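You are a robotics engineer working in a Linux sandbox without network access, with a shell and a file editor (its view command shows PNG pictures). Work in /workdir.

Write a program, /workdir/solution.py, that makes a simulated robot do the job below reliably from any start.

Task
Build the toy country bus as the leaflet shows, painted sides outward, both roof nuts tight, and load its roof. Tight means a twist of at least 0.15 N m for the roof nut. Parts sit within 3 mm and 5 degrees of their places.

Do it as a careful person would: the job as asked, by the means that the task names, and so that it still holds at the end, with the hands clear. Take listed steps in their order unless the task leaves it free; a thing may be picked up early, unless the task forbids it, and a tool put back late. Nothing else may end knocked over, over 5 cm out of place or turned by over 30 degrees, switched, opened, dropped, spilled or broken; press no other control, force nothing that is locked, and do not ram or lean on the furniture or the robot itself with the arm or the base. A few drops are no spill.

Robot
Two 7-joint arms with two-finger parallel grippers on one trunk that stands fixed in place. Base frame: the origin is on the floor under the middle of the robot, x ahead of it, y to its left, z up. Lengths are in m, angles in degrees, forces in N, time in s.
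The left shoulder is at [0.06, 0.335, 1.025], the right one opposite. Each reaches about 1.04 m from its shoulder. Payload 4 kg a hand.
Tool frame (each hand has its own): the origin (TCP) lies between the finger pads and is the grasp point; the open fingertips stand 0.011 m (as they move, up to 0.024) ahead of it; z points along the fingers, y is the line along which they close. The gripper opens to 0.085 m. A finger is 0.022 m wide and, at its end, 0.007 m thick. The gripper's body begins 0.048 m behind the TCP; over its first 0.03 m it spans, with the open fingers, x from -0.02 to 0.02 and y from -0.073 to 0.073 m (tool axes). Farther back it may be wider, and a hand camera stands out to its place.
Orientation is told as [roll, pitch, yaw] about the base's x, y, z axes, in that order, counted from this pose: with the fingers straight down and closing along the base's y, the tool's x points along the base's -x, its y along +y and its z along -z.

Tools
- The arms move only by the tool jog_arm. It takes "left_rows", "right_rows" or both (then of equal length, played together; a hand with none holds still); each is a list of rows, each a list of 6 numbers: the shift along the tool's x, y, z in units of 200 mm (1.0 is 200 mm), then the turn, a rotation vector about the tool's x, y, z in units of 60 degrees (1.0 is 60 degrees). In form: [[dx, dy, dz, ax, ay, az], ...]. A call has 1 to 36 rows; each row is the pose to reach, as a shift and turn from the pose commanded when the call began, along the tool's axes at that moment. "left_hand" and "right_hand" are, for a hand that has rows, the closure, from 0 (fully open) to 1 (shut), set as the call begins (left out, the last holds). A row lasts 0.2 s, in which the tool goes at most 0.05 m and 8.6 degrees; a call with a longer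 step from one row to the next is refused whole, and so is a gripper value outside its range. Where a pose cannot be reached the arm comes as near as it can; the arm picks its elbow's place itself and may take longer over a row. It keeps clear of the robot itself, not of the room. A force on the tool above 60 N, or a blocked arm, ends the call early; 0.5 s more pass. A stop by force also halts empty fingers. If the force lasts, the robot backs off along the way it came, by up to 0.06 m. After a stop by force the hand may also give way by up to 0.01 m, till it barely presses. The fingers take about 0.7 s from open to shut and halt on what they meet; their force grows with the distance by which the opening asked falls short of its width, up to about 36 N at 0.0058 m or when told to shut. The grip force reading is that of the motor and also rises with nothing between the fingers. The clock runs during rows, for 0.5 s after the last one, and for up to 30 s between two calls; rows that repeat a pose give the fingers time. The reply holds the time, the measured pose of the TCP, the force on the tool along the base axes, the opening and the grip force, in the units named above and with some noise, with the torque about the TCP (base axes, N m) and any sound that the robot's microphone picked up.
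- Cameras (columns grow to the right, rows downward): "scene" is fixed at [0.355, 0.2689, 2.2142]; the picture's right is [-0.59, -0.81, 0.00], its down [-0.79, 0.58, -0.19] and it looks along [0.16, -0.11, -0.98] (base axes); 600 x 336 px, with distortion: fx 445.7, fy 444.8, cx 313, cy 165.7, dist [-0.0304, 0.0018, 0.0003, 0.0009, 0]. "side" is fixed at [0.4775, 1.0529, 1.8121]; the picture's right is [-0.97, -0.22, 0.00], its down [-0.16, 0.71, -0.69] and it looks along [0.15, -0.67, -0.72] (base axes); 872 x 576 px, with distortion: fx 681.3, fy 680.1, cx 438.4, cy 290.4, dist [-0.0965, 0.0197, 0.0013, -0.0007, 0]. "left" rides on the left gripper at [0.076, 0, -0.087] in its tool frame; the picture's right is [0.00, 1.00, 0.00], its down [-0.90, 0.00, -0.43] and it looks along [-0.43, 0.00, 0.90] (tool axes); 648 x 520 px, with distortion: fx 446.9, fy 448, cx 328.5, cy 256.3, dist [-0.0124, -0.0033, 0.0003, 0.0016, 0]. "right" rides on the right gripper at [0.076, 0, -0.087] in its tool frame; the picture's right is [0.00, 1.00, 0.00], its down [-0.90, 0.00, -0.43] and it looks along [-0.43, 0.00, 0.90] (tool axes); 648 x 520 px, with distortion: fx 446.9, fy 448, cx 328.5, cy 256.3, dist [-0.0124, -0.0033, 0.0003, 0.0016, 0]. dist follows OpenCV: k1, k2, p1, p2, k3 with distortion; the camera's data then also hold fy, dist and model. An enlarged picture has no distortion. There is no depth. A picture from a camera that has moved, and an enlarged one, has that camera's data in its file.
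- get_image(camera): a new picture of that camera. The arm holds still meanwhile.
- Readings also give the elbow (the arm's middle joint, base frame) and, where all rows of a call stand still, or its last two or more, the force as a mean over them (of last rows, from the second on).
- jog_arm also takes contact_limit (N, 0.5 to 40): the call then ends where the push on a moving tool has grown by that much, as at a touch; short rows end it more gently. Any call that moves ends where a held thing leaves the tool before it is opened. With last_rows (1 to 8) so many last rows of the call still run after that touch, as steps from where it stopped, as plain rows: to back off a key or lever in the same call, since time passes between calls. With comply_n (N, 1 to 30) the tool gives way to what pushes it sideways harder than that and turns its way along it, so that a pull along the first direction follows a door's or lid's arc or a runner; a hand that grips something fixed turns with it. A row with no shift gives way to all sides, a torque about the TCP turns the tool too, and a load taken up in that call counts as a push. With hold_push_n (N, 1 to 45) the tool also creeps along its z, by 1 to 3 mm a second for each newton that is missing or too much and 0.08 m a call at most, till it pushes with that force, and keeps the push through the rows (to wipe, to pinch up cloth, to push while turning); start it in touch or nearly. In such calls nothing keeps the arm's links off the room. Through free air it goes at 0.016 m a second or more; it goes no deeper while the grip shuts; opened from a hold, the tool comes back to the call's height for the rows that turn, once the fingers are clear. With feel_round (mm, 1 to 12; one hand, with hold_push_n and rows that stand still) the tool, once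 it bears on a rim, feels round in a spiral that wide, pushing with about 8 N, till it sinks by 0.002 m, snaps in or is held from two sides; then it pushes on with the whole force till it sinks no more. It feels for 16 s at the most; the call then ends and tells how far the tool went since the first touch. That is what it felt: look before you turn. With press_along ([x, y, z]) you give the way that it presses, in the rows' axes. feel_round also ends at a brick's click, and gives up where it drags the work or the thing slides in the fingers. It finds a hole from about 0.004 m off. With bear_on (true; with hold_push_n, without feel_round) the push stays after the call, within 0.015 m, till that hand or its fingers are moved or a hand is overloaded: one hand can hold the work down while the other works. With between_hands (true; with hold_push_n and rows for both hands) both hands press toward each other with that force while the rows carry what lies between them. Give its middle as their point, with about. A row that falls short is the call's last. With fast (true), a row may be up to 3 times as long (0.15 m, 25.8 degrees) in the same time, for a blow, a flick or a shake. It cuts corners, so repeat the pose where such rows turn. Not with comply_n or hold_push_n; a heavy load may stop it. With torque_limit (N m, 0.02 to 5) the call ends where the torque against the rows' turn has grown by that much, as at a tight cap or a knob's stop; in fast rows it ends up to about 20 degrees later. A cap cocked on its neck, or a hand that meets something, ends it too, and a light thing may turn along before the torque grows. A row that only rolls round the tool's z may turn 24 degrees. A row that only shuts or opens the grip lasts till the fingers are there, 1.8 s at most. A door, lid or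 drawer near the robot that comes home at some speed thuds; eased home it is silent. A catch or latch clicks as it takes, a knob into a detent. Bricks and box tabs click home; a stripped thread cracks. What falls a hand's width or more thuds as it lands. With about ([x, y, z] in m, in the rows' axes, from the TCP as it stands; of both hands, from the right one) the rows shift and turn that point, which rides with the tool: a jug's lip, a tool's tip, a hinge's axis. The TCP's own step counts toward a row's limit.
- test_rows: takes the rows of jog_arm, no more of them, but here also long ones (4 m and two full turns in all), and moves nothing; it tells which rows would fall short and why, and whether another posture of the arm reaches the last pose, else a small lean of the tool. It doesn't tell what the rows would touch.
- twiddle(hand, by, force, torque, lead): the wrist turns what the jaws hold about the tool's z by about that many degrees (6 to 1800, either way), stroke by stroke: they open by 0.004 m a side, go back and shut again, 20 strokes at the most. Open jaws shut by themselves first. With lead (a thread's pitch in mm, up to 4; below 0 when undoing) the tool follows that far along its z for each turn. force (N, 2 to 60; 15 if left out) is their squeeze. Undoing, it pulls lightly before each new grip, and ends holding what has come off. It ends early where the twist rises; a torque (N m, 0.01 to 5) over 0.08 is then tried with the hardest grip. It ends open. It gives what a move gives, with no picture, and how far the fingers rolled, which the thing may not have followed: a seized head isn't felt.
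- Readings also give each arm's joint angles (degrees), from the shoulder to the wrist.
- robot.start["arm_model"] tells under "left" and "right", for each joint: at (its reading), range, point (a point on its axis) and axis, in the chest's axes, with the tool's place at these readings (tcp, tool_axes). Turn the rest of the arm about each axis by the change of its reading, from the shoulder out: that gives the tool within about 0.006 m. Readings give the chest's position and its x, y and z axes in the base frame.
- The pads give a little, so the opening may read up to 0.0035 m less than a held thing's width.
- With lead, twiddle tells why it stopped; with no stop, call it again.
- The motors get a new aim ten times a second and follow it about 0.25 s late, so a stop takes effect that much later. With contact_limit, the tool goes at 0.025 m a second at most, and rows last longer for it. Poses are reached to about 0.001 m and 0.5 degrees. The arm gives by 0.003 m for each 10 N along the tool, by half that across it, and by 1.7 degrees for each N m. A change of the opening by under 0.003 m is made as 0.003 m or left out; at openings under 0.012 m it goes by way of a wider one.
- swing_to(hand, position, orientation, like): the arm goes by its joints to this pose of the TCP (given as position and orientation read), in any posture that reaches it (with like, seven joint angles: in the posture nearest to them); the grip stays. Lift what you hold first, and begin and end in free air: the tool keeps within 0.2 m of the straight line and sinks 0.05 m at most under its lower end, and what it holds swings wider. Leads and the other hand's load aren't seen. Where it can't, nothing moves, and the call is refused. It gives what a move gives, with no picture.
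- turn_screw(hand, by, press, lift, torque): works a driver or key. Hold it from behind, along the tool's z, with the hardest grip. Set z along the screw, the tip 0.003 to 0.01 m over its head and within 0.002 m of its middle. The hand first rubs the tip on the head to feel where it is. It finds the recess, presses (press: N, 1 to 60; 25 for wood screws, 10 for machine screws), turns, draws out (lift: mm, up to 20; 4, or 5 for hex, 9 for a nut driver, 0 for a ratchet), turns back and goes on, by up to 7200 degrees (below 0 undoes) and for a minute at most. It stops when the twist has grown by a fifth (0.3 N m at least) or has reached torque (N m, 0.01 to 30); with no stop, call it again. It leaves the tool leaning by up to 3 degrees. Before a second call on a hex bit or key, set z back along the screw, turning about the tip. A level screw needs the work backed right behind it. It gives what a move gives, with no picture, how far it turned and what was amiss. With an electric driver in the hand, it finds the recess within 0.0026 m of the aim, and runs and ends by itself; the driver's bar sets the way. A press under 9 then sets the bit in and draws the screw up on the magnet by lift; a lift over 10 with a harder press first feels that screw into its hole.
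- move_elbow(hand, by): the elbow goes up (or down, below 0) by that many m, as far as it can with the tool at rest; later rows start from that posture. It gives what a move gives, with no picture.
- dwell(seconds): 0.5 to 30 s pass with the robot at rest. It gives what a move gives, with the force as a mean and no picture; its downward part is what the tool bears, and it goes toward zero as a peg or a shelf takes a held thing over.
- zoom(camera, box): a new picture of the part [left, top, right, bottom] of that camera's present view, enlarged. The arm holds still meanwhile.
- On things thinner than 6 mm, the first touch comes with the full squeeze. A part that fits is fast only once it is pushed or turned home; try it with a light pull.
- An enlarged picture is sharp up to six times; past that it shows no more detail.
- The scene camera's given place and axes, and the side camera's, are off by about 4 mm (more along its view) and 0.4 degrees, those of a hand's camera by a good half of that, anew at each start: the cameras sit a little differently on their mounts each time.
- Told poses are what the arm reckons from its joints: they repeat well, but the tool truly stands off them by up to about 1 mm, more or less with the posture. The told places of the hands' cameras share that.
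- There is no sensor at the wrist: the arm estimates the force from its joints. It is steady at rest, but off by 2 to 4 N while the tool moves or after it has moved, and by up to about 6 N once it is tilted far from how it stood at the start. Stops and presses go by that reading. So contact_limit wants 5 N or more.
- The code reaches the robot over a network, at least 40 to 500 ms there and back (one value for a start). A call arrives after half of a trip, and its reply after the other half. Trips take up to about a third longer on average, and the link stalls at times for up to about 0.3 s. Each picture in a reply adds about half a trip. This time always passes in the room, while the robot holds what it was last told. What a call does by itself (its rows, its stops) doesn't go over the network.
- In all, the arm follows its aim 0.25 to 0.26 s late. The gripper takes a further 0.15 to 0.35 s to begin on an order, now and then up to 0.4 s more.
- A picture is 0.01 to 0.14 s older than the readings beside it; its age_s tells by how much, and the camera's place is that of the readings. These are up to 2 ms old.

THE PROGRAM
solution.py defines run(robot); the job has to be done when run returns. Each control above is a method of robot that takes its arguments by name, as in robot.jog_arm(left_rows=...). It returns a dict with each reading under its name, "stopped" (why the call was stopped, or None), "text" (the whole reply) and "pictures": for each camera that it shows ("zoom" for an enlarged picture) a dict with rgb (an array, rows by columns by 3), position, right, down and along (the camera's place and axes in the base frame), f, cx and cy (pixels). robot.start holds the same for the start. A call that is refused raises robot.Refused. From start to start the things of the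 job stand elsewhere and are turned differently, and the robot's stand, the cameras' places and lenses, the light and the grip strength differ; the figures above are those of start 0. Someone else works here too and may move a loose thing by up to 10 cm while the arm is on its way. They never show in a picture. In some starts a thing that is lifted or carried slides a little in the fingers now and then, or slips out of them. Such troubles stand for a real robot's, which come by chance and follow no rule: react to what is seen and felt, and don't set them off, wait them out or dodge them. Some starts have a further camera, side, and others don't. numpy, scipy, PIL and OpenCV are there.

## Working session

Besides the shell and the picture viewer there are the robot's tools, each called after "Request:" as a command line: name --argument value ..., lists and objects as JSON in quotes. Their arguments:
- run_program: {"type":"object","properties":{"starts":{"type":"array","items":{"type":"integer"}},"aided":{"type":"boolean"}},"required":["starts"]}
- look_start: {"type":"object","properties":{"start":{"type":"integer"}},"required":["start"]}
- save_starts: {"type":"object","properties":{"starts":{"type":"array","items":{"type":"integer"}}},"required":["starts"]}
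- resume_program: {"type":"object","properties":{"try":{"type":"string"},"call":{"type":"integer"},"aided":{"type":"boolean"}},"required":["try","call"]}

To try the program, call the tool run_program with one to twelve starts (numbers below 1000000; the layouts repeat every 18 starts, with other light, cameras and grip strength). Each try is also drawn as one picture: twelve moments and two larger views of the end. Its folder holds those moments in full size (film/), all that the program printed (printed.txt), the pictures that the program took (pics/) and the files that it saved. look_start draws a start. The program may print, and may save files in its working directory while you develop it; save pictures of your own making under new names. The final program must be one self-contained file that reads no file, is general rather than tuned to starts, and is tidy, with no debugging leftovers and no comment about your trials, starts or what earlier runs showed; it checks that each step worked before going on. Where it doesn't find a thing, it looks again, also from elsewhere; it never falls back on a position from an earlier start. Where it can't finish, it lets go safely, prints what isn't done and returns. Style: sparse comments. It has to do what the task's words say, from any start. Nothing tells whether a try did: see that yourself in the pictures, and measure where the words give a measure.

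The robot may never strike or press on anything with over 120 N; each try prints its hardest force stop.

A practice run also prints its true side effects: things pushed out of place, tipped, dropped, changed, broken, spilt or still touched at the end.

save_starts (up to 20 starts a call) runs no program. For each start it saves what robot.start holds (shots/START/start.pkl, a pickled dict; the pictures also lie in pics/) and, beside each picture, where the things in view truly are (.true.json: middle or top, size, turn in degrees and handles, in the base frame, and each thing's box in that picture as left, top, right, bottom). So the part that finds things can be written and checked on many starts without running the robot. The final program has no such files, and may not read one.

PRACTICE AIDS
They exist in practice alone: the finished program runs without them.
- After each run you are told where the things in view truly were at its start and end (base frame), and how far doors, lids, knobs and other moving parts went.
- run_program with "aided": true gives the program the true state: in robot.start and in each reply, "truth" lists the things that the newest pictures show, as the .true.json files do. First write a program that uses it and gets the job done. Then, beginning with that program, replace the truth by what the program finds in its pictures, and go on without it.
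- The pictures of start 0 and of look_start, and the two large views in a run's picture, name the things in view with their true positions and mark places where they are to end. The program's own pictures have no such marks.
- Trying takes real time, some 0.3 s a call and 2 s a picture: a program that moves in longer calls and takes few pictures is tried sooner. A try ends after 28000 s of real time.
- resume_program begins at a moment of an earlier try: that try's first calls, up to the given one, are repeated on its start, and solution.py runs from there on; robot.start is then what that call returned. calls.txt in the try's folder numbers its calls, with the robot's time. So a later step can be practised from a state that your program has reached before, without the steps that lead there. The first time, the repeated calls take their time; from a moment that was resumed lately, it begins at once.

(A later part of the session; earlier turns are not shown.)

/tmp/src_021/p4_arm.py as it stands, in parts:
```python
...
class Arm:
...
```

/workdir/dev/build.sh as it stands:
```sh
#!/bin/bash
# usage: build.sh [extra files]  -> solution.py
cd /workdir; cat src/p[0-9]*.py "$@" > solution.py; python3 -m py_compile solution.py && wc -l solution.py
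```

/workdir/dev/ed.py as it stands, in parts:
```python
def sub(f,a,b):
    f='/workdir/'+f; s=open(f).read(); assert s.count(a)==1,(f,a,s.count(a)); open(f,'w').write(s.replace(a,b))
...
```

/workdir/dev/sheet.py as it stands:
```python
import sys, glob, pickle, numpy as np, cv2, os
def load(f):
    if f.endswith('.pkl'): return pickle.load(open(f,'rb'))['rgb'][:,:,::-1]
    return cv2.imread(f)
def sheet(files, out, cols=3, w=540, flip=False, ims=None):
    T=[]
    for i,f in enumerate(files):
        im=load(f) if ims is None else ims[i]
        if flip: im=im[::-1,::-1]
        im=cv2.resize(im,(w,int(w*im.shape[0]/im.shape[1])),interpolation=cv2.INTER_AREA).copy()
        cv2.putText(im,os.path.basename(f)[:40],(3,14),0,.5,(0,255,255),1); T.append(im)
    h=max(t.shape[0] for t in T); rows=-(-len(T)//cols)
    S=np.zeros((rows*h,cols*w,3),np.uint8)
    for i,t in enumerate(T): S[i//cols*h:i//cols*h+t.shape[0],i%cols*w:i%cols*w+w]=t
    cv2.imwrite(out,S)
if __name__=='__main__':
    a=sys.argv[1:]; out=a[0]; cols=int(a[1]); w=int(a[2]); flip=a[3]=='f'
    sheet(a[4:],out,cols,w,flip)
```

```bash
cd /workdir; cat dev/hook.py dev/e8.py dev/lg.sh dev/st.py dev/dryall.sh dev/t5.py dev/ed.py
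```

```text
# ---- development hooks
import pickle, time, os, traceback
LOG=None
def log(*a):
    LOG.write(' '.join(str(x) for x in a)+'\n'); LOG.flush()
class Counted:
    def __init__(s,r,n=0): s.r=r; s.n=n; s.start=r.start; s.t=0; s.last=r.start
    def __getattr__(s,k):
        f=getattr(s.r,k)
        if not callable(f) or isinstance(f,type): return f
        def g(**kw):
            s.n+=1; rep=f(**kw); s.t=rep.get('t',s.t); s.last=rep
            if rep.get('stopped') or k not in('jog_arm','get_image') or 'sound' in rep['text'] or 'reach' in rep['text']:
                log(f'   #{s.n} {k} |',' / '.join(l for l in rep['text'].split('\n') if not l.startswith(('left_','right_','chest','t:','left joints allow','right joints allow')))[:260].replace('the force on the tool changed by as much as was asked; the commanded pose now lies on the row\'s line, as far along as the tool got','TOUCH'),[np.round(rep[h+'_ft_force'],1).tolist() for h in HANDS if h+'_rows' in kw or kw.get('hand')==h])
            return rep
        return g
def f3(v): return '('+' '.join('%.1f'%x for x in v)+')'
def delta(A,B):
    return f3((B-A)[:3,3]/MM)+f3(np.degrees(Rotation.from_matrix(B[:3,:3]@A[:3,:3].T).as_rotvec()))
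def overlay(view, items, others=()):
    im=view.rgb[:,:,::-1].copy()
    for shape,T in items:
        p,a,w=shape.outline(apply(inv(T),view.eye)); P=apply(T,p); P=P[view.sees(P,others)]
        for u,v in view.project(P): cv2.circle(im,(int(u*16),int(v*16)),14,(255,0,255),-1,cv2.LINE_AA,4)
    return im
def spy(cls,name,before=None,after=None):
    f=getattr(cls,name)
    def g(s,*a,**k):
        if before: before(s,*a,**k)
        r=f(s,*a,**k)
        if after: after(s,r,*a,**k)
        return r
    setattr(cls,name,g)
def _refit(s,r,shape,T,views,near,far,without,axes=None,latest=None):
    n=s.robot.n; kind=without[0].kind; m=frame(shape.middle)
    log(f'   #{n} fit {kind}{" held" if axes is not None else ""} q{r[1]:.2f}',delta(T@m,r[0]@m),f'e{r[2]:.0f}')
    os.makedirs('fits',exist_ok=True); cv2.imwrite(f'fits/{n:04d}_{kind.replace(" ","")}.jpg',overlay(views[-1],[(shape,r[0])],s.placed(without)))
spy(Bench,'refit',after=_refit)
def _take(s,thing,p):
    a=p.arm; st=p.start@p.grasp; g=p.goal@p.grasp
    log(f' #{s.robot.n} t{s.robot.t:.0f} take {thing.kind} m{p.merit:.1f} {a.hand} w{p.width/MM:.0f} o{p.opening/MM:.0f} at {f3(p.grasp[:3,3]/MM)} yaw {a.attitude(st)[0]:.0f}>{a.attitude(g)[0]:.0f} lean {f3(a.attitude(st)[1])} ease {a.ease(st)/MM:.0f} {a.ease(g)/MM:.0f} from {f3(p.start[:2,3]/MM)} to {f3(p.goal[:2,3]/MM)}'+('' if min(p.start[2,2],p.goal[2,2])>0.99 else f' up {f2(p.start[2,:3])}>{f2(p.goal[2,:3])} lean2 {f3(a.attitude(g)[1])}'))
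spy(Builder,'take',_take,lambda s,r,t,p:log(f'   #{s.robot.n} gripped {p.arm.width/MM:.1f}',delta(inv(p.grasp),p.arm.grip)))
_misfit=Shape.misfit
def _mf(*a):
    r=_misfit(*a); import sys; n=sys._getframe(1).f_code.co_name
    if n!='sits' or r[1]<0.02: log('     misfit',n,f3(np.array(r)/MM))
    return r
Shape.misfit=_mf
def f2(v): return '('+' '.join('%.2f'%x for x in v)+')'
spy(Bench,'refind',lambda s,t,v:log(f' #{s.robot.n} REFIND {t.kind}'),lambda s,r,t,v:log('  refound',f3(t.middle/MM),f2(t.pose[2,:3]),round(yaw_of(t.pose))))
spy(Bench,'review',lambda s,t:dump(s,'review '+t.kind))
_sf=search_freely
def search_freely(sights,shape,places,level,others,last):
    m,T=_sf(sights,shape,places,level,others,last); log(f'  free m{m:.2f}',f3(apply(T,shape.middle)/MM),f2(T[2,:3]),round(yaw_of(T)))
    os.makedirs('fits',exist_ok=True); ims=[overlay(s.view,[(shape,T)],others) for s in sights[:4]]
    if len(ims)==4: cv2.imwrite(f'fits/{BENCH[0].robot.n:04d}_free.jpg',cv2.resize(np.vstack([np.hstack(ims[:2]),np.hstack(ims[2:])]),(648,520),interpolation=cv2.INTER_AREA))
    return m,T
BENCH=[]
_search=search
def search(sights,shape,*a):
    r=_search(sights,shape,*a); log('  search',next((k for k,v in SHAPES.items() if v is shape),'?'),' '.join(f'{m:.2f}{f3(T[:2,3]/MM)}{yaw_of(T):.0f}' for m,T in r[:3])); return r
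_ms=mark_score
def mark_score(sights,shape,T):
    r=_ms(sights,shape,T); log('  mark',shape.mark,round(r,2)); return r
_print=print
def print(*a):
    log("PRINT",*a)
    _print(str(a[0])[:110])
def dump(s,tag):
    idx={id(t):k for k,t in enumerate(s.things)}
    pickle.dump(dict(n=s.robot.n,table=s.table,things=[(t.pose,idx.get(id(t.base))) for t in s.things],steps=[t.step for t in s.things],focus=idx[id(s.focus)],active=s.arms.index(s.active) if s.active else None,
        arms=[(a.aim,a.mount,a.bias,a.readings,idx.get(id(a.held)),a.grip,a.span) for a in s.arms]),open(f'state_{s.robot.n}.pkl','wb'))
    log(f'== #{s.robot.n} t{s.robot.t:.0f} cpu{time.process_time():.0f} {tag}')
def load(s,f):
    d=pickle.load(open(f,'rb')); s.robot.n=d['n']; s.table=d['table']; s.active=None if d['active'] is None else s.arms[d['active']]
    for t,(p,b) in zip(s.things,d['things']): t.pose=p; t.base=None if b is None else s.things[b]
    if 'steps' in d:
        s.focus=s.things[d['focus']]
        for t,k in zip(s.things,d['steps']): t.step=k
    else:
        for t in s.things:
            if t.base: t.step=next(k for k in range(len(STEPS)) if STEPS[k][0]==t.kind and s.sits(t,k))
    s.survey=lambda:None
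    for a,(aim,mo,bi,re,h,gr,sp) in zip(s.arms,d['arms']): a.first_grip=gr; a.aim,a.mount,a.bias,a.readings,a.grip,a.span=aim,mo,bi,re,gr,sp; a.held=None if h is None else s.things[h]
spy(Builder,'do_step',lambda s,k:dump(s,STEPS[k][0]))
def begin(robot,state=None):
    global LOG
    LOG=open('log.txt','w')
    if state:
        st=pickle.load(open('/workdir/shots/0/start.pkl','rb'))
        for k in ('arm_model','chest position'): robot.start.setdefault(k,st[k])
    b=Builder(Counted(robot)); BENCH[:]=[b]
    if state: load(b,state)
    return b
def _held(s,arm,view,tag='held'):
    os.makedirs('held',exist_ok=True)
    pickle.dump(dict(png=cv2.imencode('.png',view.rgb)[1],K=view.K,pose=view.pose,tool=view.tool,width=arm.width,span=arm.span,kind=arm.held.kind,first=arm.first_grip,grip=arm.grip,table=s.table,
        others=[(t.kind,t.pose) for t in s.things if t is not arm.held and t.pose is not None]),open(f'held/{s.robot.n:04d}_{tag}.pkl','wb'))
spy(Bench,'confirm_held',_held)
if os.path.exists('/workdir/dev/REF'): spy(Builder,'take',after=lambda s,r,t,p:t.base or _held(s,p.arm,p.arm.view(p.arm.picture()),'ref'))
_hs=hole_shade
def hole_shade(*a):
    r=_hs(*a); log('  hole shade',round(r,2)); return r
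def _hm(s,r,t,views):
    mem=s.family(t); sh=s.assembly(mem); T,q,e=fit(sh,t.pose,views,spread(1,1),s.placed(mem)); log(f'  has_moved {t.kind} {"fitted" if t.base else "loose"} q{q:.2f} e{e:.0f} off{sh.offset(T,t.pose)/MM:.1f} {r}')
spy(Bench,'has_moved',after=_hm)
def run(robot):
    b=begin(robot)
    try: b.build()
    except (Trouble,SystemExit) as e: print('END '+repr(e))
    except Exception: log(traceback.format_exc()); print('CRASH')
    b.finish()
#!/bin/bash
# lg.sh run_start [from-regex] [n]
f=$(ls -d /workdir/runs/$1*|head -1)/log.txt
sed -n "/${2:-== }/,\$p" $f | grep -v "^  search" | sed -E "s/jog_arm \| stopped in row [0-9]+ \((left|right) hand\): the force on the tool changed by as much as was asked.*got/TOUCH/; s/jog_arm \| stopped in row [0-9]+ \((left|right) hand\): TOUCH/TOUCH/; s/^ +/ /" | cut -c1-${W:-170} | head -${3:-60}
import re,sys,glob,collections
H=[];rows=collections.defaultdict(list)
for f in sorted(sum([glob.glob(f'/workdir/runs/{r}_start*/log.txt') for r in sys.argv[1:]],[])):
    tag=f.split('start')[1][:-8]; L=open(f).read().split('\n== ')[1:]
    for s in L:
        kind=re.match(r'#\d+ t\d+ cpu\d+ (.*)',s).group(1)
        hs=re.findall(r'misfit lower_home \((\S+) (\S+)\)',s)
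        H+=[float(h[0]) for h in hs]
        if len(hs)>1: print(tag,kind,' '.join(h[0] for h in hs))
        ck=re.findall(r'misfit check \((\S+) (\S+)\)',s)
        if ck and (float(ck[0][1])>1.8 or abs(float(ck[0][0]))>1.8): print('   check',tag,kind,ck)
        last=s.split('gripped')[-1]
        d=[list(map(float,m.split())) for m in re.findall(r'held q\S+ \(([^)]*)\)',last)]
        if d and hs: 
            t=[sum(x[k] for x in d) for k in range(3)]; rows[kind.split()[-1] if 'green' not in kind else 'green'].append('%.1f/%.1f'%((t[0]**2+t[1]**2)**.5,t[2]))
print(sorted(collections.Counter(round(h) for h in H).items()))
for k,v in rows.items(): print(k,' '.join(v))
export OMP_NUM_THREADS=1 OPENBLAS_NUM_THREADS=1; cd /workdir/dev
(python3 dry.py $1 0 1 2 3 4 5 6 7 8 > /tmp/a.txt 2>&1 & python3 dry.py $1 9 10 11 12 13 14 15 16 17 > /tmp/b.txt 2>&1; wait); cat /tmp/a.txt /tmp/b.txt | cut -c1-150 | uniq > /tmp/all.txt
from lib import *
ORDER=['chassis','roof','leaflet','tailboard','windscreen','bonnet','green seat','orange seat','purple seat','teal seat','board','board','crest','ladder','grille','sack','oranges','suitcase','nut','nut','wheel','churn']
def run(i,show=False):
    views,arms,scene=survey_views(i); tr=truth_of(i); t0=time.time()
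    table,q,_=fit(SHAPES['table'],TABLE0,views,np.r_[10*MM,10*MM,0.3*MM,np.radians([0.03,0.03,1])])
    sights=[Colours(v,table) for v in views]; known=[]; out=[f'table {(table[:3,3]*1e3).round(1)} {yaw_of(table):.1f} q{q:.2f}']; sc=Colours(scene,table)
    for n in ORDER:
        sh=SHAPES[n]
        yaws=[0] if n in('wheel','nut','churn') else range(-125,-54,5) if n=='leaflet' else range(0,360,10)
        f=search(sights+[sc]*(n=='leaflet'),sh,table,known,yaws)
        if not f: print(i,n,'NONE'); continue
        f=[(m,0,T) for m,T in f]; m,q,T=f[0]
        ms=mark_score(sights,sh,T) if sh.mark else 0
        if ms<0: T=T@turn('z',180)
        e=min([(np.linalg.norm((T-U)[:2,3])*1e3,wrap(yaw_of(T)-yaw_of(U))) for k,U in tr if k==n] or [(0,0)])
        far=[g[0] for g in f[1:] if np.linalg.norm((apply(g[2],sh.middle)-apply(T,sh.middle)))>0.015]; flip=[g[0] for g in f[1:] if np.linalg.norm((apply(g[2],sh.middle)-apply(T,sh.middle)))<=0.015 and gap(g[2],T)[1]>90]
        mk=' mk%.2f'%abs(ms) if sh.mark else ''
        sym=n in('bonnet','ladder','sack','oranges','suitcase'); bad=e[0]>3.5 or min(abs(e[1]),180-abs(e[1]) if sym else 999)>3
        fl='' if sym or not flip else f' flip{max(flip):.2f}'
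        second=n in('nut','board') and sum(k[0] is sh for k in known)==0
        if bad or (mk and abs(ms)<0.6) or n in('leaflet','wheel') or m<1.6 or (m-max(far,default=0)<0.3 and not second) or (fl and m-max(flip)<0.1) or VERB: out.append(f"{'!!' if bad else ''}{n} m{m:.2f}"+(f" e{e[0]:.0f}/{e[1]:.0f}" if bad else '')+f" far{max(far,default=0):.2f}{fl}{mk}")
        known.append((sh,T))
        for s in sights+[sc]: s.open&=~silhouette(s.view,sh,T,1)
    print(i,round(time.time()-t0,1),' | '.join(out),flush=True)
    if show: sheet(['']*9,'/workdir/v/a.png',3,560,ims=[overlay(v,known,others=known) for v in views+[scene]])

    return views,known,sights
VERB=False
if __name__=='__main__':
    for i in sys.argv[1:]: run(int(i),True)
def sub(f,a,b):
    f='/workdir/'+f; s=open(f).read(); assert s.count(a)==1,(f,a,s.count(a)); open(f,'w').write(s.replace(a,b))
def between(f,a,b,new):
    f='/workdir/'+f; s=open(f).read(); i=s.index(a); j=s.index(b,i+1) if b else len(s); open(f,'w').write(s[:i]+new+s[j:])
```

```bash
cd /workdir; dev/build.sh; cd dev; export OMP_NUM_THREADS=1 OPENBLAS_NUM_THREADS=1; cat lib.py | head -40; (python3 t5.py 1 2 3 6 > /tmp/s1.txt 2>&1 & python3 t5.py 7 10 13 17 > /tmp/s2.txt 2>&1; wait); cat /tmp/s1.txt /tmp/s2.txt
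```

```text
1890 solution.py
import glob, pickle, json, os, sys, time
for _f in sorted(glob.glob('/workdir/src/p[0-9]*.py')):
    exec(compile(open(_f).read(), _f, 'exec'))
sys.path.insert(0,'/workdir/dev')
from sheet import sheet
def pk(f): return pickle.load(open(f,'rb'))
def loadpic(f):
    d=json.load(open(f[:-4]+'.json')); d={k:(np.array(v) if isinstance(v,list) else v) for k,v in d.items()}
    d['rgb']=cv2.imread(f)[:,:,::-1].copy(); return d
def overlay(view, items, scale=1.0, crop=None, others=()):
    im=cv2.resize(view.rgb[:,:,::-1],None,fx=scale,fy=scale,interpolation=cv2.INTER_CUBIC).copy(); allp=[]
    for shape,T in items:
        p,a,w=shape.outline(apply(inv(T),view.eye)); P=apply(T,p); P=P[view.sees(P,[o for o in others if o[1] is not T])]
        if len(P)==0: continue
        uv=(view.project(P)+0.5)*scale-0.5; allp.append(uv)
        for u,v in uv: cv2.circle(im,(int(u*16),int(v*16)),16,(255,0,255),-1,cv2.LINE_AA,4)
    if crop and allp:
        uv=np.vstack(allp); c=(uv.min(0)+uv.max(0))/2; h=max(uv.max(0)-uv.min(0))/2+crop
        M=np.array([[1,0,h-c[0]],[0,1,h-c[1]]]); im=cv2.warpAffine(im,M,(int(2*h),int(2*h)))
    return im
def tool(s,h): return frame(s[h+'_position'],Rotation.from_euler('xyz',s[h+'_orientation'],degrees=True).as_matrix()@np.diag([-1,1,-1]))
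NAMES={'bus chassis':'chassis','radiator grille':'grille','bus bonnet':'bonnet','windscreen frame':'windscreen','bus tailboard':'tailboard','green bus seat':'green seat','orange bus seat':'orange seat','purple bus seat':'purple seat','teal bus seat':'teal seat','bus side board':'board','bus roof':'roof','roof crest':'crest','bus ladder':'ladder','toy coffee sack':'sack','toy orange load':'oranges'}
def truth_of(i):
    out=[]
    for t in json.load(open(f'/workdir/shots/{i%18}/pics/000_scene.true.json'))['things']:
        n=NAMES[t['name']]; sh=SHAPES[n]; T=upright(*t['centre'][:2],0.74,t['yaw'])@frame((-sh.middle[0],-sh.middle[1],-sh.points[:,2].min())); out.append((n,T))
    return out
class FakeRobot:
    def __init__(s,i): s.start=pk(f'/workdir/shots/{i}/start.pkl')
TABLE0=frame((0.87,0.08,0.74))
def survey_views(i,run='011',with_start=False):
    r=FakeRobot(i); arms={h:Arm(r,h) for h in HANDS}; rec=pk(f'/workdir/runs/{run}_start{i}/survey.pkl'); views=[]
    for h,a in arms.items():
        pics=[p for hh,p,_ in rec if hh==h]+([r.start['pictures'][h]] if with_start else []); a.calibrate(pics); views+=[a.view(p) for p in pics]
    return views,arms,View(rec[-1][1])
1 63.3 table [870.4  78.6 739.7] -0.0 q0.85 | leaflet m2.08 far1.61 | !!windscreen m1.92 e1/-179 far0.00 flip1.92 mk0.20 | board m2.19 far1.91 flip1.69 mk1.38 | wheel m1.92 far1.24
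2 61.3 table [869.9  80.8 739.6] -0.1 q0.86 | leaflet m2.11 far1.27 | tailboard m1.77 far0.86 flip1.44 mk0.25 | !!windscreen m1.85 e2/-180 far0.68 flip1.85 mk0.25 | wheel m1.94 far1.35
3 57.3 table [870.8  79.1 739.8] 0.1 q0.87 | leaflet m1.24 far1.12 | windscreen m1.91 far0.62 flip1.85 mk0.16 | wheel m2.01 far1.58 | churn m1.78 far1.67
6 62.2 table [870.8  80.1 739.8] -0.1 q0.84 | leaflet m2.00 far1.49 | tailboard m1.82 far0.00 flip1.49 mk0.54 | windscreen m2.15 far0.00 flip2.07 mk0.96 | wheel m2.02 far1.09
7 61.7 table [870.8  79.9 739.9] 0.1 q0.87 | leaflet m1.91 far1.63 | tailboard m1.76 far0.67 flip1.45 mk0.44 | windscreen m2.03 far0.00 flip1.99 mk0.72 | board m2.21 far2.00 flip1.67 mk1.36 | crest m2.18 far0.00 flip2.16 mk0.72 | wheel m2.01 far1.24
10 61.1 table [871.2  79.7 739.5] -0.1 q0.86 | leaflet m2.02 far1.48 | !!windscreen m1.90 e1/180 far0.00 flip1.89 mk0.11 | wheel m1.84 far1.49
13 59.2 table [870.5  78.  739.9] -0.1 q0.86 | leaflet m2.10 far1.30 | windscreen m1.98 far0.00 flip1.93 mk0.25 | wheel m1.87 far1.36
17 62.2 table [869.9  80.9 739.9] -0.1 q0.82 | leaflet m1.87 far1.80 | windscreen m1.99 far0.00 flip1.92 mk0.63 | wheel m1.94 far1.31
```

```bash
cd /workdir/dev; cat dry.py | head -60; cp /tmp/all.txt /tmp/all_prev.txt; time bash dryall.sh; wc -l /tmp/all.txt /tmp/all_prev.txt; head -40 /tmp/all.txt
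```

```text
# dry run with perfect sight: python3 dry.py [-v] layouts...
from lib import *
V='-v' in sys.argv
def f3(v): return '('+' '.join('%.0f'%x for x in v)+')'
def layout(i):
    tr=truth_of(i); extra=[]
    fs=glob.glob(f'/workdir/runs/*_start{i}/state_*.pkl')
    if os.path.exists(f'/workdir/dev/found{i}.pkl'): src=pk(f'/workdir/dev/found{i}.pkl')
    elif fs: src=list(zip(SEARCH_ORDER,[p for p,_ in pk(min(fs,key=lambda f:int(f.split('_')[-1][:-4])))['things']]))
    else: src=[x for x in pk('/workdir/dev/found1.pkl') if x[0]=='leaflet']
    return tr+[(n,T) for n,T in src if n not in NAMES.values()]
class Dry(Builder):
    def survey(s):
        for n,T in s.lay:
            t=next(t for t in s.things if t.kind==n and t.pose is None); t.pose=T
            if n in ALIKE_BOTH_WAYS and T[:3,0]@s.chassis.pose[:3,0]<0: t.pose=T@turn('z',180)
        for a in s.arms: a.aim=a.pose=tool_pose((0.42, 0.55 * a.side, 1.03), 180, (0, -15))
    def confirm(s,*a): return True
    def confirm_held(s,arm,v): arm.held.pose=arm.tool@arm.grip; return True
    def refit(s,shape,T,*a): return T,1,100
    def review(s,*a): pass
    def orient(s,*a): pass
    def loose(s): return [t for t in Builder.loose(s) if t.pose is not None]
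    def steps_left(s): return [k for k in Builder.steps_left(s) if any(t.kind==STEPS[k][0] for t in s.loose())]
    def take(s,thing,p,*a,**k):
        arm=p.arm; st=p.start@p.grasp; g=p.goal@p.grasp; s.want=s.span=p.width; s.target=thing
        line=f'{thing.kind} m{p.merit:.1f} {arm.hand} w{p.width/MM:.0f} o{p.opening/MM:.0f} at {f3(p.grasp[:3,3]/MM)} yaw {arm.attitude(st)[0]:.0f}>{arm.attitude(g)[0]:.0f} lean {f3(arm.attitude(st)[1])} ease {arm.ease(st)/MM:.0f} {arm.ease(g)/MM:.0f} {f3(p.start[:2,3]/MM)}>{f3(p.goal[:2,3]/MM)}'
        s.takes.append(thing.kind)
        if V or (__name__=="__main__" and ((p.merit<1 and thing.kind!="board") or p.merit<-1)): print('  ',line)
        Builder.take(s,thing,p,*a,**k)
    def slide_home(s,arm,goal,floor):
        arm.glide(raised(goal@inv(arm.grip),DROPS['board']),contact_limit=1); arm.grip=inv(arm.tool)@goal; return True
    def screw_down(s,arm,base,place):
        s.travel(arm,base.pose@place@inv(arm.grip)); s.let_go(arm)
def follow(a,poses,opening=None,**o):
    b=a.robot.b; a.roll=0
    if opening is not None: a.width=max(opening,b.want if opening==0 and b.want else 0); b.want=0 if opening==0 else b.want
    stop=None
    for T in poses:
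        if a.slack(T)<-6*MM: b.warn(f'reach {round(a.slack(T)/MM,-1):.0f}')
        pts=apply(T,np.vstack(hand_cloud(round(a.width/MM))))
        if 'contact_limit' in o:
            if a.held:
                P=apply(T@a.grip,a.held.shape.points); lv=b.floor(a)
                if P[:,2].min()<lv: T=raised(T,lv-P[:,2].min()); stop='touch'
        else:
            if a.held and a.aim is not T: pts=np.vstack([pts,apply(raised(T@a.grip,MM),a.held.shape.cloud)])
            for t in b.things:
                if t.pose is None or t is a.held or (t is b.target and a.width<=b.span+MM) or (b.dragging and t in b.family(b.chassis)): continue
                q=apply(inv(t.pose),pts); q=q[np.linalg.norm(q-t.shape.middle,axis=1)<t.shape.radius]
                if len(q) and t.shape.holds(q).any(): (b.takes[-1],t.kind[-4:]) in (('board','seat'),('nut','reen'),('nut','oard')) or b.warn(f'touches {t.kind} in {sys._getframe(2).f_code.co_name}<{sys._getframe(3).f_code.co_name}<{sys._getframe(4).f_code.co_name} at {f3(q[t.shape.holds(q)][0]/MM)}' if V else f'touches {t.kind}')
        a.aim=a.pose=T
        if stop: break
    if a.held: b.span=a.span
    return stop
def floor(s,a):
    p=(a.tool@a.grip)[:3,3]; q=apply(inv(s.chassis.pose),p)
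    if abs(q[0])>0.17 or abs(q[1])>0.055: return 0.74
    return 0.79+(0.088 if a.held is s.roof else 0.0965 if (a.held.kind,'roof') in [x[:2] for x in STEPS] else DROPS.get(a.held.kind,0)*0.95)
Dry.floor=floor
  60 /tmp/all.txt
  57 /tmp/all_prev.txt
 117 total
layout 0 22
Traceback (most recent call last):
  File "/workdir/dev/dry.py", line 74, in <module>
    try: b.build()
         ~~~~~~~^^
  File "/workdir/src/p8_job.py", line 413, in build
    self.do_step(self.steps_left()[0])
    ~~~~~~~~~~~~^^^^^^^^^^^^^^^^^^^^^^
  File "/workdir/src/p8_job.py", line 391, in do_step
    self.install(thing, step)
    ~~~~~~~~~~~~^^^^^^^^^^^^^
  File "/workdir/src/p8_job.py", line 306, in install
    self.check(arm, thing, base, place)
    ~~~~~~~~~~^^^^^^^^^^^^^^^^^^^^^^^^^
  File "/workdir/src/p8_job.py", line 273, in check
    and self.see_home(thing, base, place, *self.look_at(thing.middle, [SIDELONG], [arm]))):
                                           ~~~~~~~~~~~~^^^^^^^^^^^^^^^^^^^^^^^^^^^^^^^^^
  File "/workdir/src/p7_bench.py", line 135, in look_at
    return [arm.view(picture) for arm, picture in (self.view_from(eye, target, arms) for eye in eyes)]
                                                  ^^^^^^^^^^^^^^^^^^^^^^^^^^^^^^^^^^^^^^^^^^^^^^^^^^^
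  File "/workdir/src/p7_bench.py", line 135, in <genexpr>
    return [arm.view(picture) for arm, picture in (self.view_from(eye, target, arms) for eye in eyes)]
                                                   ~~~~~~~~~~~~~~^^^^^^^^^^^^^^^^^^^
  File "/workdir/src/p7_bench.py", line 131, in view_from
    return arm, arm.picture()
                ~~~~~~~~~~~^^
  File "/workdir/src/p4_arm.py", line 166, in picture
    return self.robot.get_image(camera=self.hand)['pictures'][self.hand]
           ^^^^^^^^^^^^^^^^^^^^
AttributeError: 'FakeRobot' object has no attribute 'get_image'
layout 9 17
Traceback (most recent call last):
  File "/workdir/dev/dry.py", line 74, in <module>
    try: b.build()
         ~~~~~~~^^
  File "/workdir/src/p8_job.py", line 413, in build
    self.do_step(self.steps_left()[0])
    ~~~~~~~~~~~~^^^^^^^^^^^^^^^^^^^^^^
  File "/workdir/src/p8_job.py", line 391, in do_step
    self.install(thing, step)
real	0m2.214s
user	0m3.830s
sys	0m0.219s
```

```bash
cd /workdir/dev; sed -n 60,90p dry.py
```

```text
Dry.floor=floor
def warn(s,w):
    w=(s.takes[-1] if s.takes else '')+': '+w
    if w not in s.warned: s.warned.add(w); print('   !',w)
Dry.warn=warn
_drag=Dry.drag
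def drag(s,*a):
    s.dragging=True; _drag(s,*a); s.dragging=False
Dry.drag=drag
Arm.follow=follow; Arm.look=lambda a:None
def make(i):
    r=FakeRobot(i); b=r.b=Dry(r); b.lay=layout(i); b.takes=[]; b.warned=set(); b.want=b.span=0; b.target=None; b.dragging=False; return b
for i in [int(a) for a in sys.argv[1:] if a!='-v' and __name__=='__main__']:
    b=make(i); t0=time.time(); print('layout',i,len(b.lay))
    try: b.build()
    except Trouble as e: print('  FAILED',e)
    print('   takes',len(b.takes),'%.0fs'%(time.time()-t0),[k for k,c in collections.Counter(b.takes).items() if c>1])
```

```bash
cd /workdir/dev; python3 - <<'E'
from ed import *
sub('dev/dry.py',"Arm.follow=follow; Arm.look=lambda a:None","Arm.follow=follow; Arm.look=lambda a:None; Arm.picture=lambda a:None; Arm.view=lambda a,p:None")
E
time bash dryall.sh; cat /tmp/all.txt | cut -c1-140 | head -150
```

```text
layout 0 22
   nut m1.0 right w25 o37 at (-2 0 27) yaw 155>150 lean (-2 -5) ease 22 115 (780 -398)>(686 -388)
   nut m0.0 right w25 o37 at (-2 0 29) yaw 184>90 lean (1 -20) ease 19 95 (869 -250)>(686 -388)
   takes 28 43s ['bonnet', 'board', 'orange seat', 'sack', 'nut']
layout 1 22
   teal seat m-0.1 right w74 o85 at (0 0 38) yaw 250>277 lean (5 -2) ease 192 1 (590 -292)>(707 -14)
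   nut m0.5 right w25 o37 at (-2 0 28) yaw 183>90 lean (1 -15) ease 12 103 (853 -288)>(674 -328)
   takes 27 26s ['bonnet', 'board', 'orange seat', 'sack', 'nut']
layout 2 22
   nut m1.0 right w25 o37 at (-2 0 28) yaw 185>90 lean (1 -15) ease 29 119 (834 -286)>(602 -364)
   oranges m0.9 right w32 o44 at (2 0 30) yaw 270>270 lean (10 0) ease 69 46 (710 -227)>(637 4)
   takes 26 27s ['bonnet', 'board', 'orange seat', 'sack', 'nut']
layout 3 22
   oranges m0.9 right w32 o44 at (2 0 30) yaw 94>90 lean (10 1) ease 82 48 (698 -249)>(637 4)
   takes 26 23s ['bonnet', 'board', 'orange seat', 'sack', 'nut']
layout 4 22
   nut m0.1 right w25 o37 at (-5 0 28) yaw 180>60 lean (-0 -20) ease 22 34 (874 -308)>(662 -388)
   oranges m-0.1 right w32 o44 at (12 0 31) yaw 265>270 lean (25 -2) ease 83 86 (715 -209)>(637 4)
   takes 26 27s ['bonnet', 'board', 'orange seat', 'sack', 'nut']
layout 5 17
   takes 21 18s ['bonnet', 'board', 'orange seat', 'sack']
layout 6 22
   nut m1.0 right w25 o37 at (-2 0 28) yaw 189>90 lean (2 -15) ease 26 119 (834 -239)>(638 -364)
   takes 26 25s ['bonnet', 'board', 'orange seat', 'sack', 'nut']
layout 7 22
   nut m-0.1 right w25 o37 at (-5 0 28) yaw 219>210 lean (16 -19) ease 44 36 (845 -212)>(674 212)
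   oranges m0.9 right w32 o44 at (2 0 30) yaw 82>90 lean (10 -1) ease 96 46 (692 -235)>(637 4)
   takes 28 28s ['bonnet', 'board', 'orange seat', 'sack', 'wheel', 'nut']
layout 8 22
   takes 26 23s ['bonnet', 'board', 'orange seat', 'sack', 'nut']
layout 9 17
   takes 20 24s ['bonnet', 'board', 'orange seat']
layout 10 22
   nut m0.9 right w25 o37 at (0 0 28) yaw 189>120 lean (2 -10) ease 43 166 (790 -396)>(578 -364)
   takes 26 32s ['board', 'orange seat', 'sack', 'nut']
layout 11 17
   teal seat m0.6 left w74 o85 at (8 0 41) yaw 78>98 lean (-39 8) ease 13 68 (584 -295)>(726 -10)
   takes 20 17s ['bonnet', 'board', 'orange seat', 'sack']
layout 12 17
   takes 21 18s ['bonnet', 'board', 'orange seat', 'sack']
layout 13 22
   teal seat m0.8 left w74 o85 at (8 0 38) yaw 74>82 lean (-34 10) ease 7 40 (579 -277)>(712 51)
   nut m1.0 right w25 o37 at (-2 0 27) yaw 154>90 lean (-2 -4) ease 20 112 (783 -309)>(638 -280)
   oranges m0.9 right w32 o44 at (2 0 30) yaw 98>90 lean (10 1) ease 77 46 (695 -229)>(637 4)
   takes 28 29s ['bonnet', 'board', 'orange seat', 'crest', 'sack', 'nut']
layout 14 17
   takes 21 29s ['bonnet', 'board', 'orange seat', 'teal seat', 'sack']
layout 15 17
   teal seat m1.0 left w74 o85 at (10 0 41) yaw 90>108 lean (-40 -0) ease 22 111 (611 -299)>(725 52)
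   takes 21 19s ['bonnet', 'board', 'orange seat', 'sack']
layout 16 17
   takes 21 18s ['bonnet', 'board', 'orange seat', 'sack']
layout 17 22
   teal seat m0.7 left w74 o85 at (10 0 44) yaw 89>92 lean (-45 1) ease 25 68 (621 -294)>(714 0)
   nut m0.1 right w25 o37 at (-5 0 28) yaw 184>90 lean (1 -20) ease 29 115 (861 -248)>(662 -376)
   nut m1.0 right w25 o37 at (-2 0 28) yaw 178>60 lean (-0 -15) ease 36 37 (828 -369)>(662 -376)
   takes 27 29s ['bonnet', 'board', 'orange seat', 'sack', 'nut']
real	4m1.879s
user	7m31.359s
sys	0m1.824s
```

```bash
cd /workdir; dev/build.sh dev/hook.py dev/e8.py
```

```text
2004 solution.py
```

Request:
run_program --starts '[200,201,204,206,213,215]'

```text
start 200: the program ran to its end; ended at 1392 s after 645 calls; force stops 0; side effects: none; picture: runs/024_start200/film.png
truly, at the start (base frame, m): bus chassis middle [0.748, 0.086, 0.769], turned -90.0 degrees; radiator grille middle [0.594, 0.54, 0.761], turned -77.0 degrees; bus bonnet middle [0.582, 0.221, 0.76], turned -58.0 degrees; windscreen frame middle [0.6, 0.453, 0.792], turned -70.0 degrees; bus tailboard middle [0.59, 0.347, 0.792], turned -83.0 degrees; green bus seat middle [0.619, -0.078, 0.765], turned -114.0 degrees; orange bus seat middle [0.592, -0.211, 0.765], turned -79.0 degrees; purple bus seat middle [0.622, -0.149, 0.765], turned -81.0 degrees; teal bus seat middle [0.596, -0.276, 0.765], turned -79.0 degrees; bus side board middle [0.576, 0.064, 0.751], turned -89.0 degrees; bus side board middle [0.612, 0.068, 0.751], turned -93.0 degrees; bus roof middle [0.798, 0.439, 0.751], turned -62.0 degrees; roof crest middle [0.596, 0.285, 0.751], turned -84.0 degrees; bus ladder middle [0.717, -0.297, 0.792], turned -121.0 degrees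; toy coffee sack middle [0.709, -0.149, 0.755], turned -81.0 degrees; toy orange load middle [0.71, -0.227, 0.754], turned -90.0 degrees
truly, at the end (base frame, m): bus chassis middle [0.62, -0.027, 0.769], turned -90.0 degrees; radiator grille middle [0.619, 0.137, 0.811], turned -90.0 degrees; bus bonnet middle [0.619, 0.095, 0.81], turned -89.0 degrees; windscreen frame middle [0.619, 0.056, 0.842], turned -90.0 degrees; bus tailboard middle [0.621, -0.149, 0.842], turned -90.0 degrees; green bus seat middle [0.62, 0.019, 0.815], turned -90.0 degrees; orange bus seat middle [0.62, -0.023, 0.815], turned -90.0 degrees; purple bus seat middle [0.62, -0.065, 0.815], turned -90.0 degrees; teal bus seat middle [0.621, -0.107, 0.815], turned -90.0 degrees; bus side board middle [0.665, -0.045, 0.801], turned 90.0 degrees; bus side board middle [0.575, -0.046, 0.801], turned -90.0 degrees; bus roof middle [0.62, -0.038, 0.889], turned -89.0 degrees; roof crest middle [0.618, 0.083, 0.898], turned -89.0 degrees; bus ladder middle [0.647, -0.182, 0.842], turned -89.0 degrees; toy coffee sack middle [0.597, 0.007, 0.902], turned -89.0 degrees; toy orange load middle [0.641, 0.008, 0.901], turned -89.0 degrees
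The bus is built and loaded.

start 201: the program ran to its end; ended at 1719 s after 770 calls; force stops 0; side effects: none; picture: runs/024_start201/film.png
truly, at the start (base frame, m): bus chassis middle [0.765, 0.065, 0.769], turned -86.0 degrees; radiator grille middle [0.615, 0.541, 0.761], turned -65.0 degrees; bus bonnet middle [0.626, 0.227, 0.76], turned -96.0 degrees; windscreen frame middle [0.599, 0.465, 0.792], turned -90.0 degrees; bus tailboard middle [0.607, 0.361, 0.792], turned -104.0 degrees; green bus seat middle [0.598, -0.102, 0.765], turned -98.0 degrees; orange bus seat middle [0.577, -0.219, 0.765], turned -86.0 degrees; purple bus seat middle [0.622, -0.166, 0.765], turned -97.0 degrees; teal bus seat middle [0.592, -0.285, 0.765], turned -94.0 degrees; bus side board middle [0.57, 0.039, 0.751], turned -98.0 degrees; bus side board middle [0.621, 0.028, 0.751], turned -91.0 degrees; bus roof middle [0.753, 0.422, 0.751], turned -93.0 degrees; roof crest middle [0.596, 0.301, 0.751], turned -80.0 degrees; bus ladder middle [0.567, -0.339, 0.792], turned -58.0 degrees; toy coffee sack middle [0.704, -0.178, 0.755], turned -88.0 degrees; toy orange load middle [0.698, -0.249, 0.754], turned -86.0 degrees
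truly, at the end (base frame, m): bus chassis middle [0.619, -0.026, 0.769], turned -90.0 degrees; radiator grille middle [0.618, 0.138, 0.811], turned -89.0 degrees; bus bonnet middle [0.618, 0.096, 0.81], turned -90.0 degrees; windscreen frame middle [0.618, 0.056, 0.842], turned -90.0 degrees; bus tailboard middle [0.62, -0.148, 0.842], turned -90.0 degrees; green bus seat middle [0.619, 0.019, 0.815], turned -89.0 degrees; orange bus seat middle [0.618, -0.023, 0.815], turned -90.0 degrees; purple bus seat middle [0.619, -0.064, 0.815], turned -89.0 degrees; teal bus seat middle [0.62, -0.106, 0.815], turned -89.0 degrees; bus side board middle [0.574, -0.045, 0.801], turned -90.0 degrees; bus side board middle [0.664, -0.044, 0.801], turned 90.0 degrees; bus roof middle [0.619, -0.038, 0.889], turned -89.0 degrees; roof crest middle [0.617, 0.083, 0.898], turned -89.0 degrees; bus ladder middle [0.646, -0.181, 0.842], turned -90.0 degrees; toy coffee sack middle [0.596, 0.007, 0.902], turned -89.0 degrees; toy orange load middle [0.64, 0.008, 0.901], turned -89.0 degrees
Trouble: the left arm was stopped: stopped in row 3 (left hand): the held thing left the tool; the commanded p
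Trouble: the left arm was stopped: stopped in row 2 (left hand): the held thing left the tool; the commanded p
Trouble: the nut is not where it was.
The bus is built and loaded.

start 204: the program ran to its end; ended at 1464 s after 653 calls; force stops 0; side effects: none; picture: runs/024_start204/film.png
truly, at the start (base frame, m): bus chassis middle [0.74, 0.067, 0.769], turned -86.0 degrees; radiator grille middle [0.604, 0.551, 0.761], turned -75.0 degrees; bus bonnet middle [0.585, 0.221, 0.76], turned -92.0 degrees; windscreen frame middle [0.618, 0.41, 0.792], turned -103.0 degrees; bus tailboard middle [0.622, 0.357, 0.792], turned -95.0 degrees; green bus seat middle [0.603, -0.082, 0.765], turned -96.0 degrees; orange bus seat middle [0.592, -0.223, 0.765], turned -62.0 degrees; purple bus seat middle [0.627, -0.159, 0.765], turned -100.0 degrees; teal bus seat middle [0.582, -0.299, 0.765], turned -86.0 degrees; bus side board middle [0.559, 0.076, 0.751], turned -81.0 degrees; bus side board middle [0.632, 0.061, 0.751], turned -90.0 degrees; bus roof middle [0.773, 0.447, 0.751], turned -95.0 degrees; roof crest middle [0.639, 0.295, 0.751], turned -116.0 degrees; bus ladder middle [0.712, -0.406, 0.792], turned -95.0 degrees; toy coffee sack middle [0.707, -0.146, 0.755], turned -90.0 degrees; toy orange load middle [0.705, -0.244, 0.754], turned -86.0 degrees
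truly, at the end (base frame, m): bus chassis middle [0.62, -0.031, 0.769], turned -90.0 degrees; radiator grille middle [0.62, 0.134, 0.811], turned -90.0 degrees; bus bonnet middle [0.62, 0.092, 0.81], turned -91.0 degrees; windscreen frame middle [0.62, 0.052, 0.842], turned -90.0 degrees; bus tailboard middle [0.621, -0.153, 0.842], turned -90.0 degrees; green bus seat middle [0.621, 0.015, 0.815], turned -90.0 degrees; orange bus seat middle [0.62, -0.027, 0.815], turned -90.0 degrees; purple bus seat middle [0.621, -0.069, 0.815], turned -90.0 degrees; teal bus seat middle [0.621, -0.111, 0.815], turned -90.0 degrees; bus side board middle [0.666, -0.049, 0.801], turned 90.0 degrees; bus side board middle [0.576, -0.049, 0.801], turned -90.0 degrees; bus roof middle [0.621, -0.042, 0.889], turned -89.0 degrees; roof crest middle [0.619, 0.079, 0.898], turned -89.0 degrees; bus ladder middle [0.647, -0.186, 0.842], turned -89.0 degrees; toy coffee sack middle [0.598, 0.003, 0.902], turned -89.0 degrees; toy orange load middle [0.642, 0.003, 0.901], turned -89.0 degrees
The bus is built and loaded.

start 206: the program ran to its end; ended at 1716 s after 684 calls; force stops 0; side effects: none; picture: runs/024_start206/film.png
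truly, at the start (base frame, m): bus chassis middle [0.75, 0.08, 0.769], turned -95.0 degrees; radiator grille middle [0.667, 0.502, 0.761], turned -108.0 degrees; bus bonnet middle [0.609, 0.213, 0.76], turned -96.0 degrees; windscreen frame middle [0.654, 0.433, 0.792], turned -106.0 degrees; bus tailboard middle [0.675, 0.364, 0.792], turned -89.0 degrees; green bus seat middle [0.578, -0.1, 0.765], turned -83.0 degrees; orange bus seat middle [0.606, -0.225, 0.765], turned -81.0 degrees; purple bus seat middle [0.627, -0.167, 0.765], turned -92.0 degrees; teal bus seat middle [0.577, -0.284, 0.765], turned -94.0 degrees; bus side board middle [0.594, 0.04, 0.751], turned -90.0 degrees; bus side board middle [0.632, 0.067, 0.751], turned -93.0 degrees; bus roof middle [0.814, 0.412, 0.751], turned -84.0 degrees; roof crest middle [0.661, 0.285, 0.751], turned -99.0 degrees; bus ladder middle [0.585, -0.374, 0.792], turned -81.0 degrees; toy coffee sack middle [0.707, -0.154, 0.755], turned -92.0 degrees; toy orange load middle [0.703, -0.289, 0.754], turned -106.0 degrees
truly, at the end (base frame, m): bus chassis middle [0.618, -0.027, 0.769], turned -90.0 degrees; radiator grille middle [0.618, 0.137, 0.811], turned -89.0 degrees; bus bonnet middle [0.618, 0.095, 0.81], turned -91.0 degrees; windscreen frame middle [0.617, 0.056, 0.842], turned -90.0 degrees; bus tailboard middle [0.619, -0.149, 0.842], turned -91.0 degrees; green bus seat middle [0.618, 0.019, 0.815], turned -90.0 degrees; orange bus seat middle [0.618, -0.023, 0.815], turned -90.0 degrees; purple bus seat middle [0.618, -0.065, 0.815], turned -90.0 degrees; teal bus seat middle [0.619, -0.107, 0.815], turned -90.0 degrees; bus side board middle [0.573, -0.046, 0.801], turned -90.0 degrees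; bus side board middle [0.663, -0.045, 0.801], turned 90.0 degrees; bus roof middle [0.618, -0.039, 0.889], turned -89.0 degrees; roof crest middle [0.616, 0.083, 0.898], turned -89.0 degrees; bus ladder middle [0.645, -0.182, 0.842], turned -89.0 degrees; toy coffee sack middle [0.595, 0.006, 0.902], turned -89.0 degrees; toy orange load middle [0.64, 0.007, 0.901], turned -89.0 degrees
Trouble: the orange seat is not where it was.
Trouble: the hand has no room to move the roof.
The bus is built and loaded.

start 213: the program ran to its end; ended at 1419 s after 656 calls; force stops 0; side effects: none; picture: runs/024_start213/film.png
truly, at the start (base frame, m): bus chassis middle [0.78, 0.058, 0.769], turned -87.0 degrees; radiator grille middle [0.658, 0.57, 0.761], turned -106.0 degrees; bus bonnet middle [0.636, 0.246, 0.76], turned -87.0 degrees; windscreen frame middle [0.613, 0.447, 0.792], turned -111.0 degrees; bus tailboard middle [0.629, 0.386, 0.792], turned -91.0 degrees; green bus seat middle [0.64, -0.085, 0.765], turned -71.0 degrees; orange bus seat middle [0.578, -0.238, 0.765], turned -91.0 degrees; purple bus seat middle [0.586, -0.174, 0.765], turned -109.0 degrees; teal bus seat middle [0.611, -0.299, 0.765], turned -90.0 degrees; bus side board middle [0.562, 0.024, 0.751], turned -95.0 degrees; bus side board middle [0.648, 0.075, 0.751], turned -88.0 degrees; bus roof middle [0.787, 0.436, 0.751], turned -85.0 degrees; roof crest middle [0.593, 0.325, 0.751], turned -105.0 degrees; bus ladder middle [0.666, -0.367, 0.792], turned -87.0 degrees; toy coffee sack middle [0.693, -0.17, 0.755], turned -85.0 degrees; toy orange load middle [0.717, -0.237, 0.754], turned -86.0 degrees
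truly, at the end (base frame, m): bus chassis middle [0.616, -0.026, 0.769], turned -90.0 degrees; radiator grille middle [0.616, 0.138, 0.811], turned -90.0 degrees; bus bonnet middle [0.616, 0.097, 0.81], turned -91.0 degrees; windscreen frame middle [0.616, 0.057, 0.842], turned -91.0 degrees; bus tailboard middle [0.617, -0.148, 0.842], turned -91.0 degrees; green bus seat middle [0.616, 0.02, 0.815], turned -90.0 degrees; orange bus seat middle [0.616, -0.022, 0.815], turned -90.0 degrees; purple bus seat middle [0.617, -0.064, 0.815], turned -90.0 degrees; teal bus seat middle [0.617, -0.106, 0.815], turned -90.0 degrees; bus side board middle [0.661, -0.045, 0.801], turned 90.0 degrees; bus side board middle [0.571, -0.045, 0.801], turned -90.0 degrees; bus roof middle [0.616, -0.037, 0.889], turned -89.0 degrees; roof crest middle [0.615, 0.084, 0.898], turned -90.0 degrees; bus ladder middle [0.642, -0.181, 0.842], turned -90.0 degrees; toy coffee sack middle [0.593, 0.007, 0.902], turned -90.0 degrees; toy orange load middle [0.637, 0.008, 0.901], turned -89.0 degrees
Trouble: the purple seat is not where it was.
The bus is built and loaded.

start 215: the program ran to its end; ended at 1031 s after 499 calls; force stops 0; side effects: bus seat teal on the floor; picture: runs/024_start215/film.png
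truly, at the start (base frame, m): bus chassis middle [0.727, 0.08, 0.769], turned -91.0 degrees; radiator grille middle [0.599, 0.547, 0.761], turned -104.0 degrees; bus bonnet middle [0.578, 0.204, 0.76], turned -73.0 degrees; windscreen frame middle [0.613, 0.445, 0.792], turned -104.0 degrees; bus tailboard middle [0.604, 0.362, 0.792], turned -89.0 degrees; green bus seat middle [0.594, -0.094, 0.765], turned -96.0 degrees; orange bus seat middle [0.629, -0.23, 0.765], turned -109.0 degrees; purple bus seat middle [0.591, -0.164, 0.765], turned -90.0 degrees; teal bus seat middle [0.622, -0.294, 0.765], turned -91.0 degrees; bus side board middle [0.565, 0.06, 0.751], turned -90.0 degrees; bus side board middle [0.619, 0.032, 0.751], turned -97.0 degrees; bus roof middle [0.74, 0.403, 0.751], turned -90.0 degrees; roof crest middle [0.613, 0.288, 0.751], turned -98.0 degrees; bus ladder middle [0.581, -0.392, 0.792], turned -70.0 degrees; toy coffee sack middle [0.721, -0.133, 0.755], turned -83.0 degrees; toy orange load middle [0.72, -0.221, 0.754], turned -95.0 degrees
truly, at the end (base frame, m): bus chassis middle [0.704, 0.085, 0.769], turned -82.0 degrees; radiator grille middle [0.681, 0.247, 0.811], turned -82.0 degrees; bus bonnet middle [0.687, 0.206, 0.81], turned -84.0 degrees; windscreen frame middle [0.692, 0.167, 0.842], turned -82.0 degrees; bus tailboard middle [0.721, -0.036, 0.842], turned -82.0 degrees; green bus seat middle [0.697, 0.131, 0.815], turned -82.0 degrees; orange bus seat middle [0.703, 0.089, 0.815], turned -82.0 degrees; purple bus seat middle [0.709, 0.047, 0.815], turned -82.0 degrees; teal bus seat middle [0.262, -0.145, 0.018], turned 128.0 degrees; bus side board middle [0.566, 0.44, 0.751], turned -90.0 degrees; bus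 side board middle [0.626, 0.44, 0.751], turned -91.0 degrees; bus roof middle [0.74, 0.403, 0.751], turned -90.0 degrees; roof crest middle [0.613, 0.288, 0.751], turned -98.0 degrees; bus ladder middle [0.581, -0.392, 0.792], turned -70.0 degrees; toy coffee sack middle [0.724, -0.132, 0.755], turned -79.0 degrees; toy orange load middle [0.72, -0.221, 0.754], turned -95.0 degrees
Trouble: the left arm was stopped: stopped in row 6 (left hand): the held thing left the tool; the commanded p
Trouble: the teal seat was not found.
Trouble: the teal seat was not found.
Trouble: the teal seat was not found.
Trouble: the teal seat was not found.
Trouble: the teal seat was not found.
Trouble: the teal seat was not found.
Trouble: the teal seat was not found.
Trouble: the teal seat was not found.
Not done. Still to be fitted: teal seat, board, board, roof, nut, nut, ladder, crest, wheel, churn, suitcase,
```

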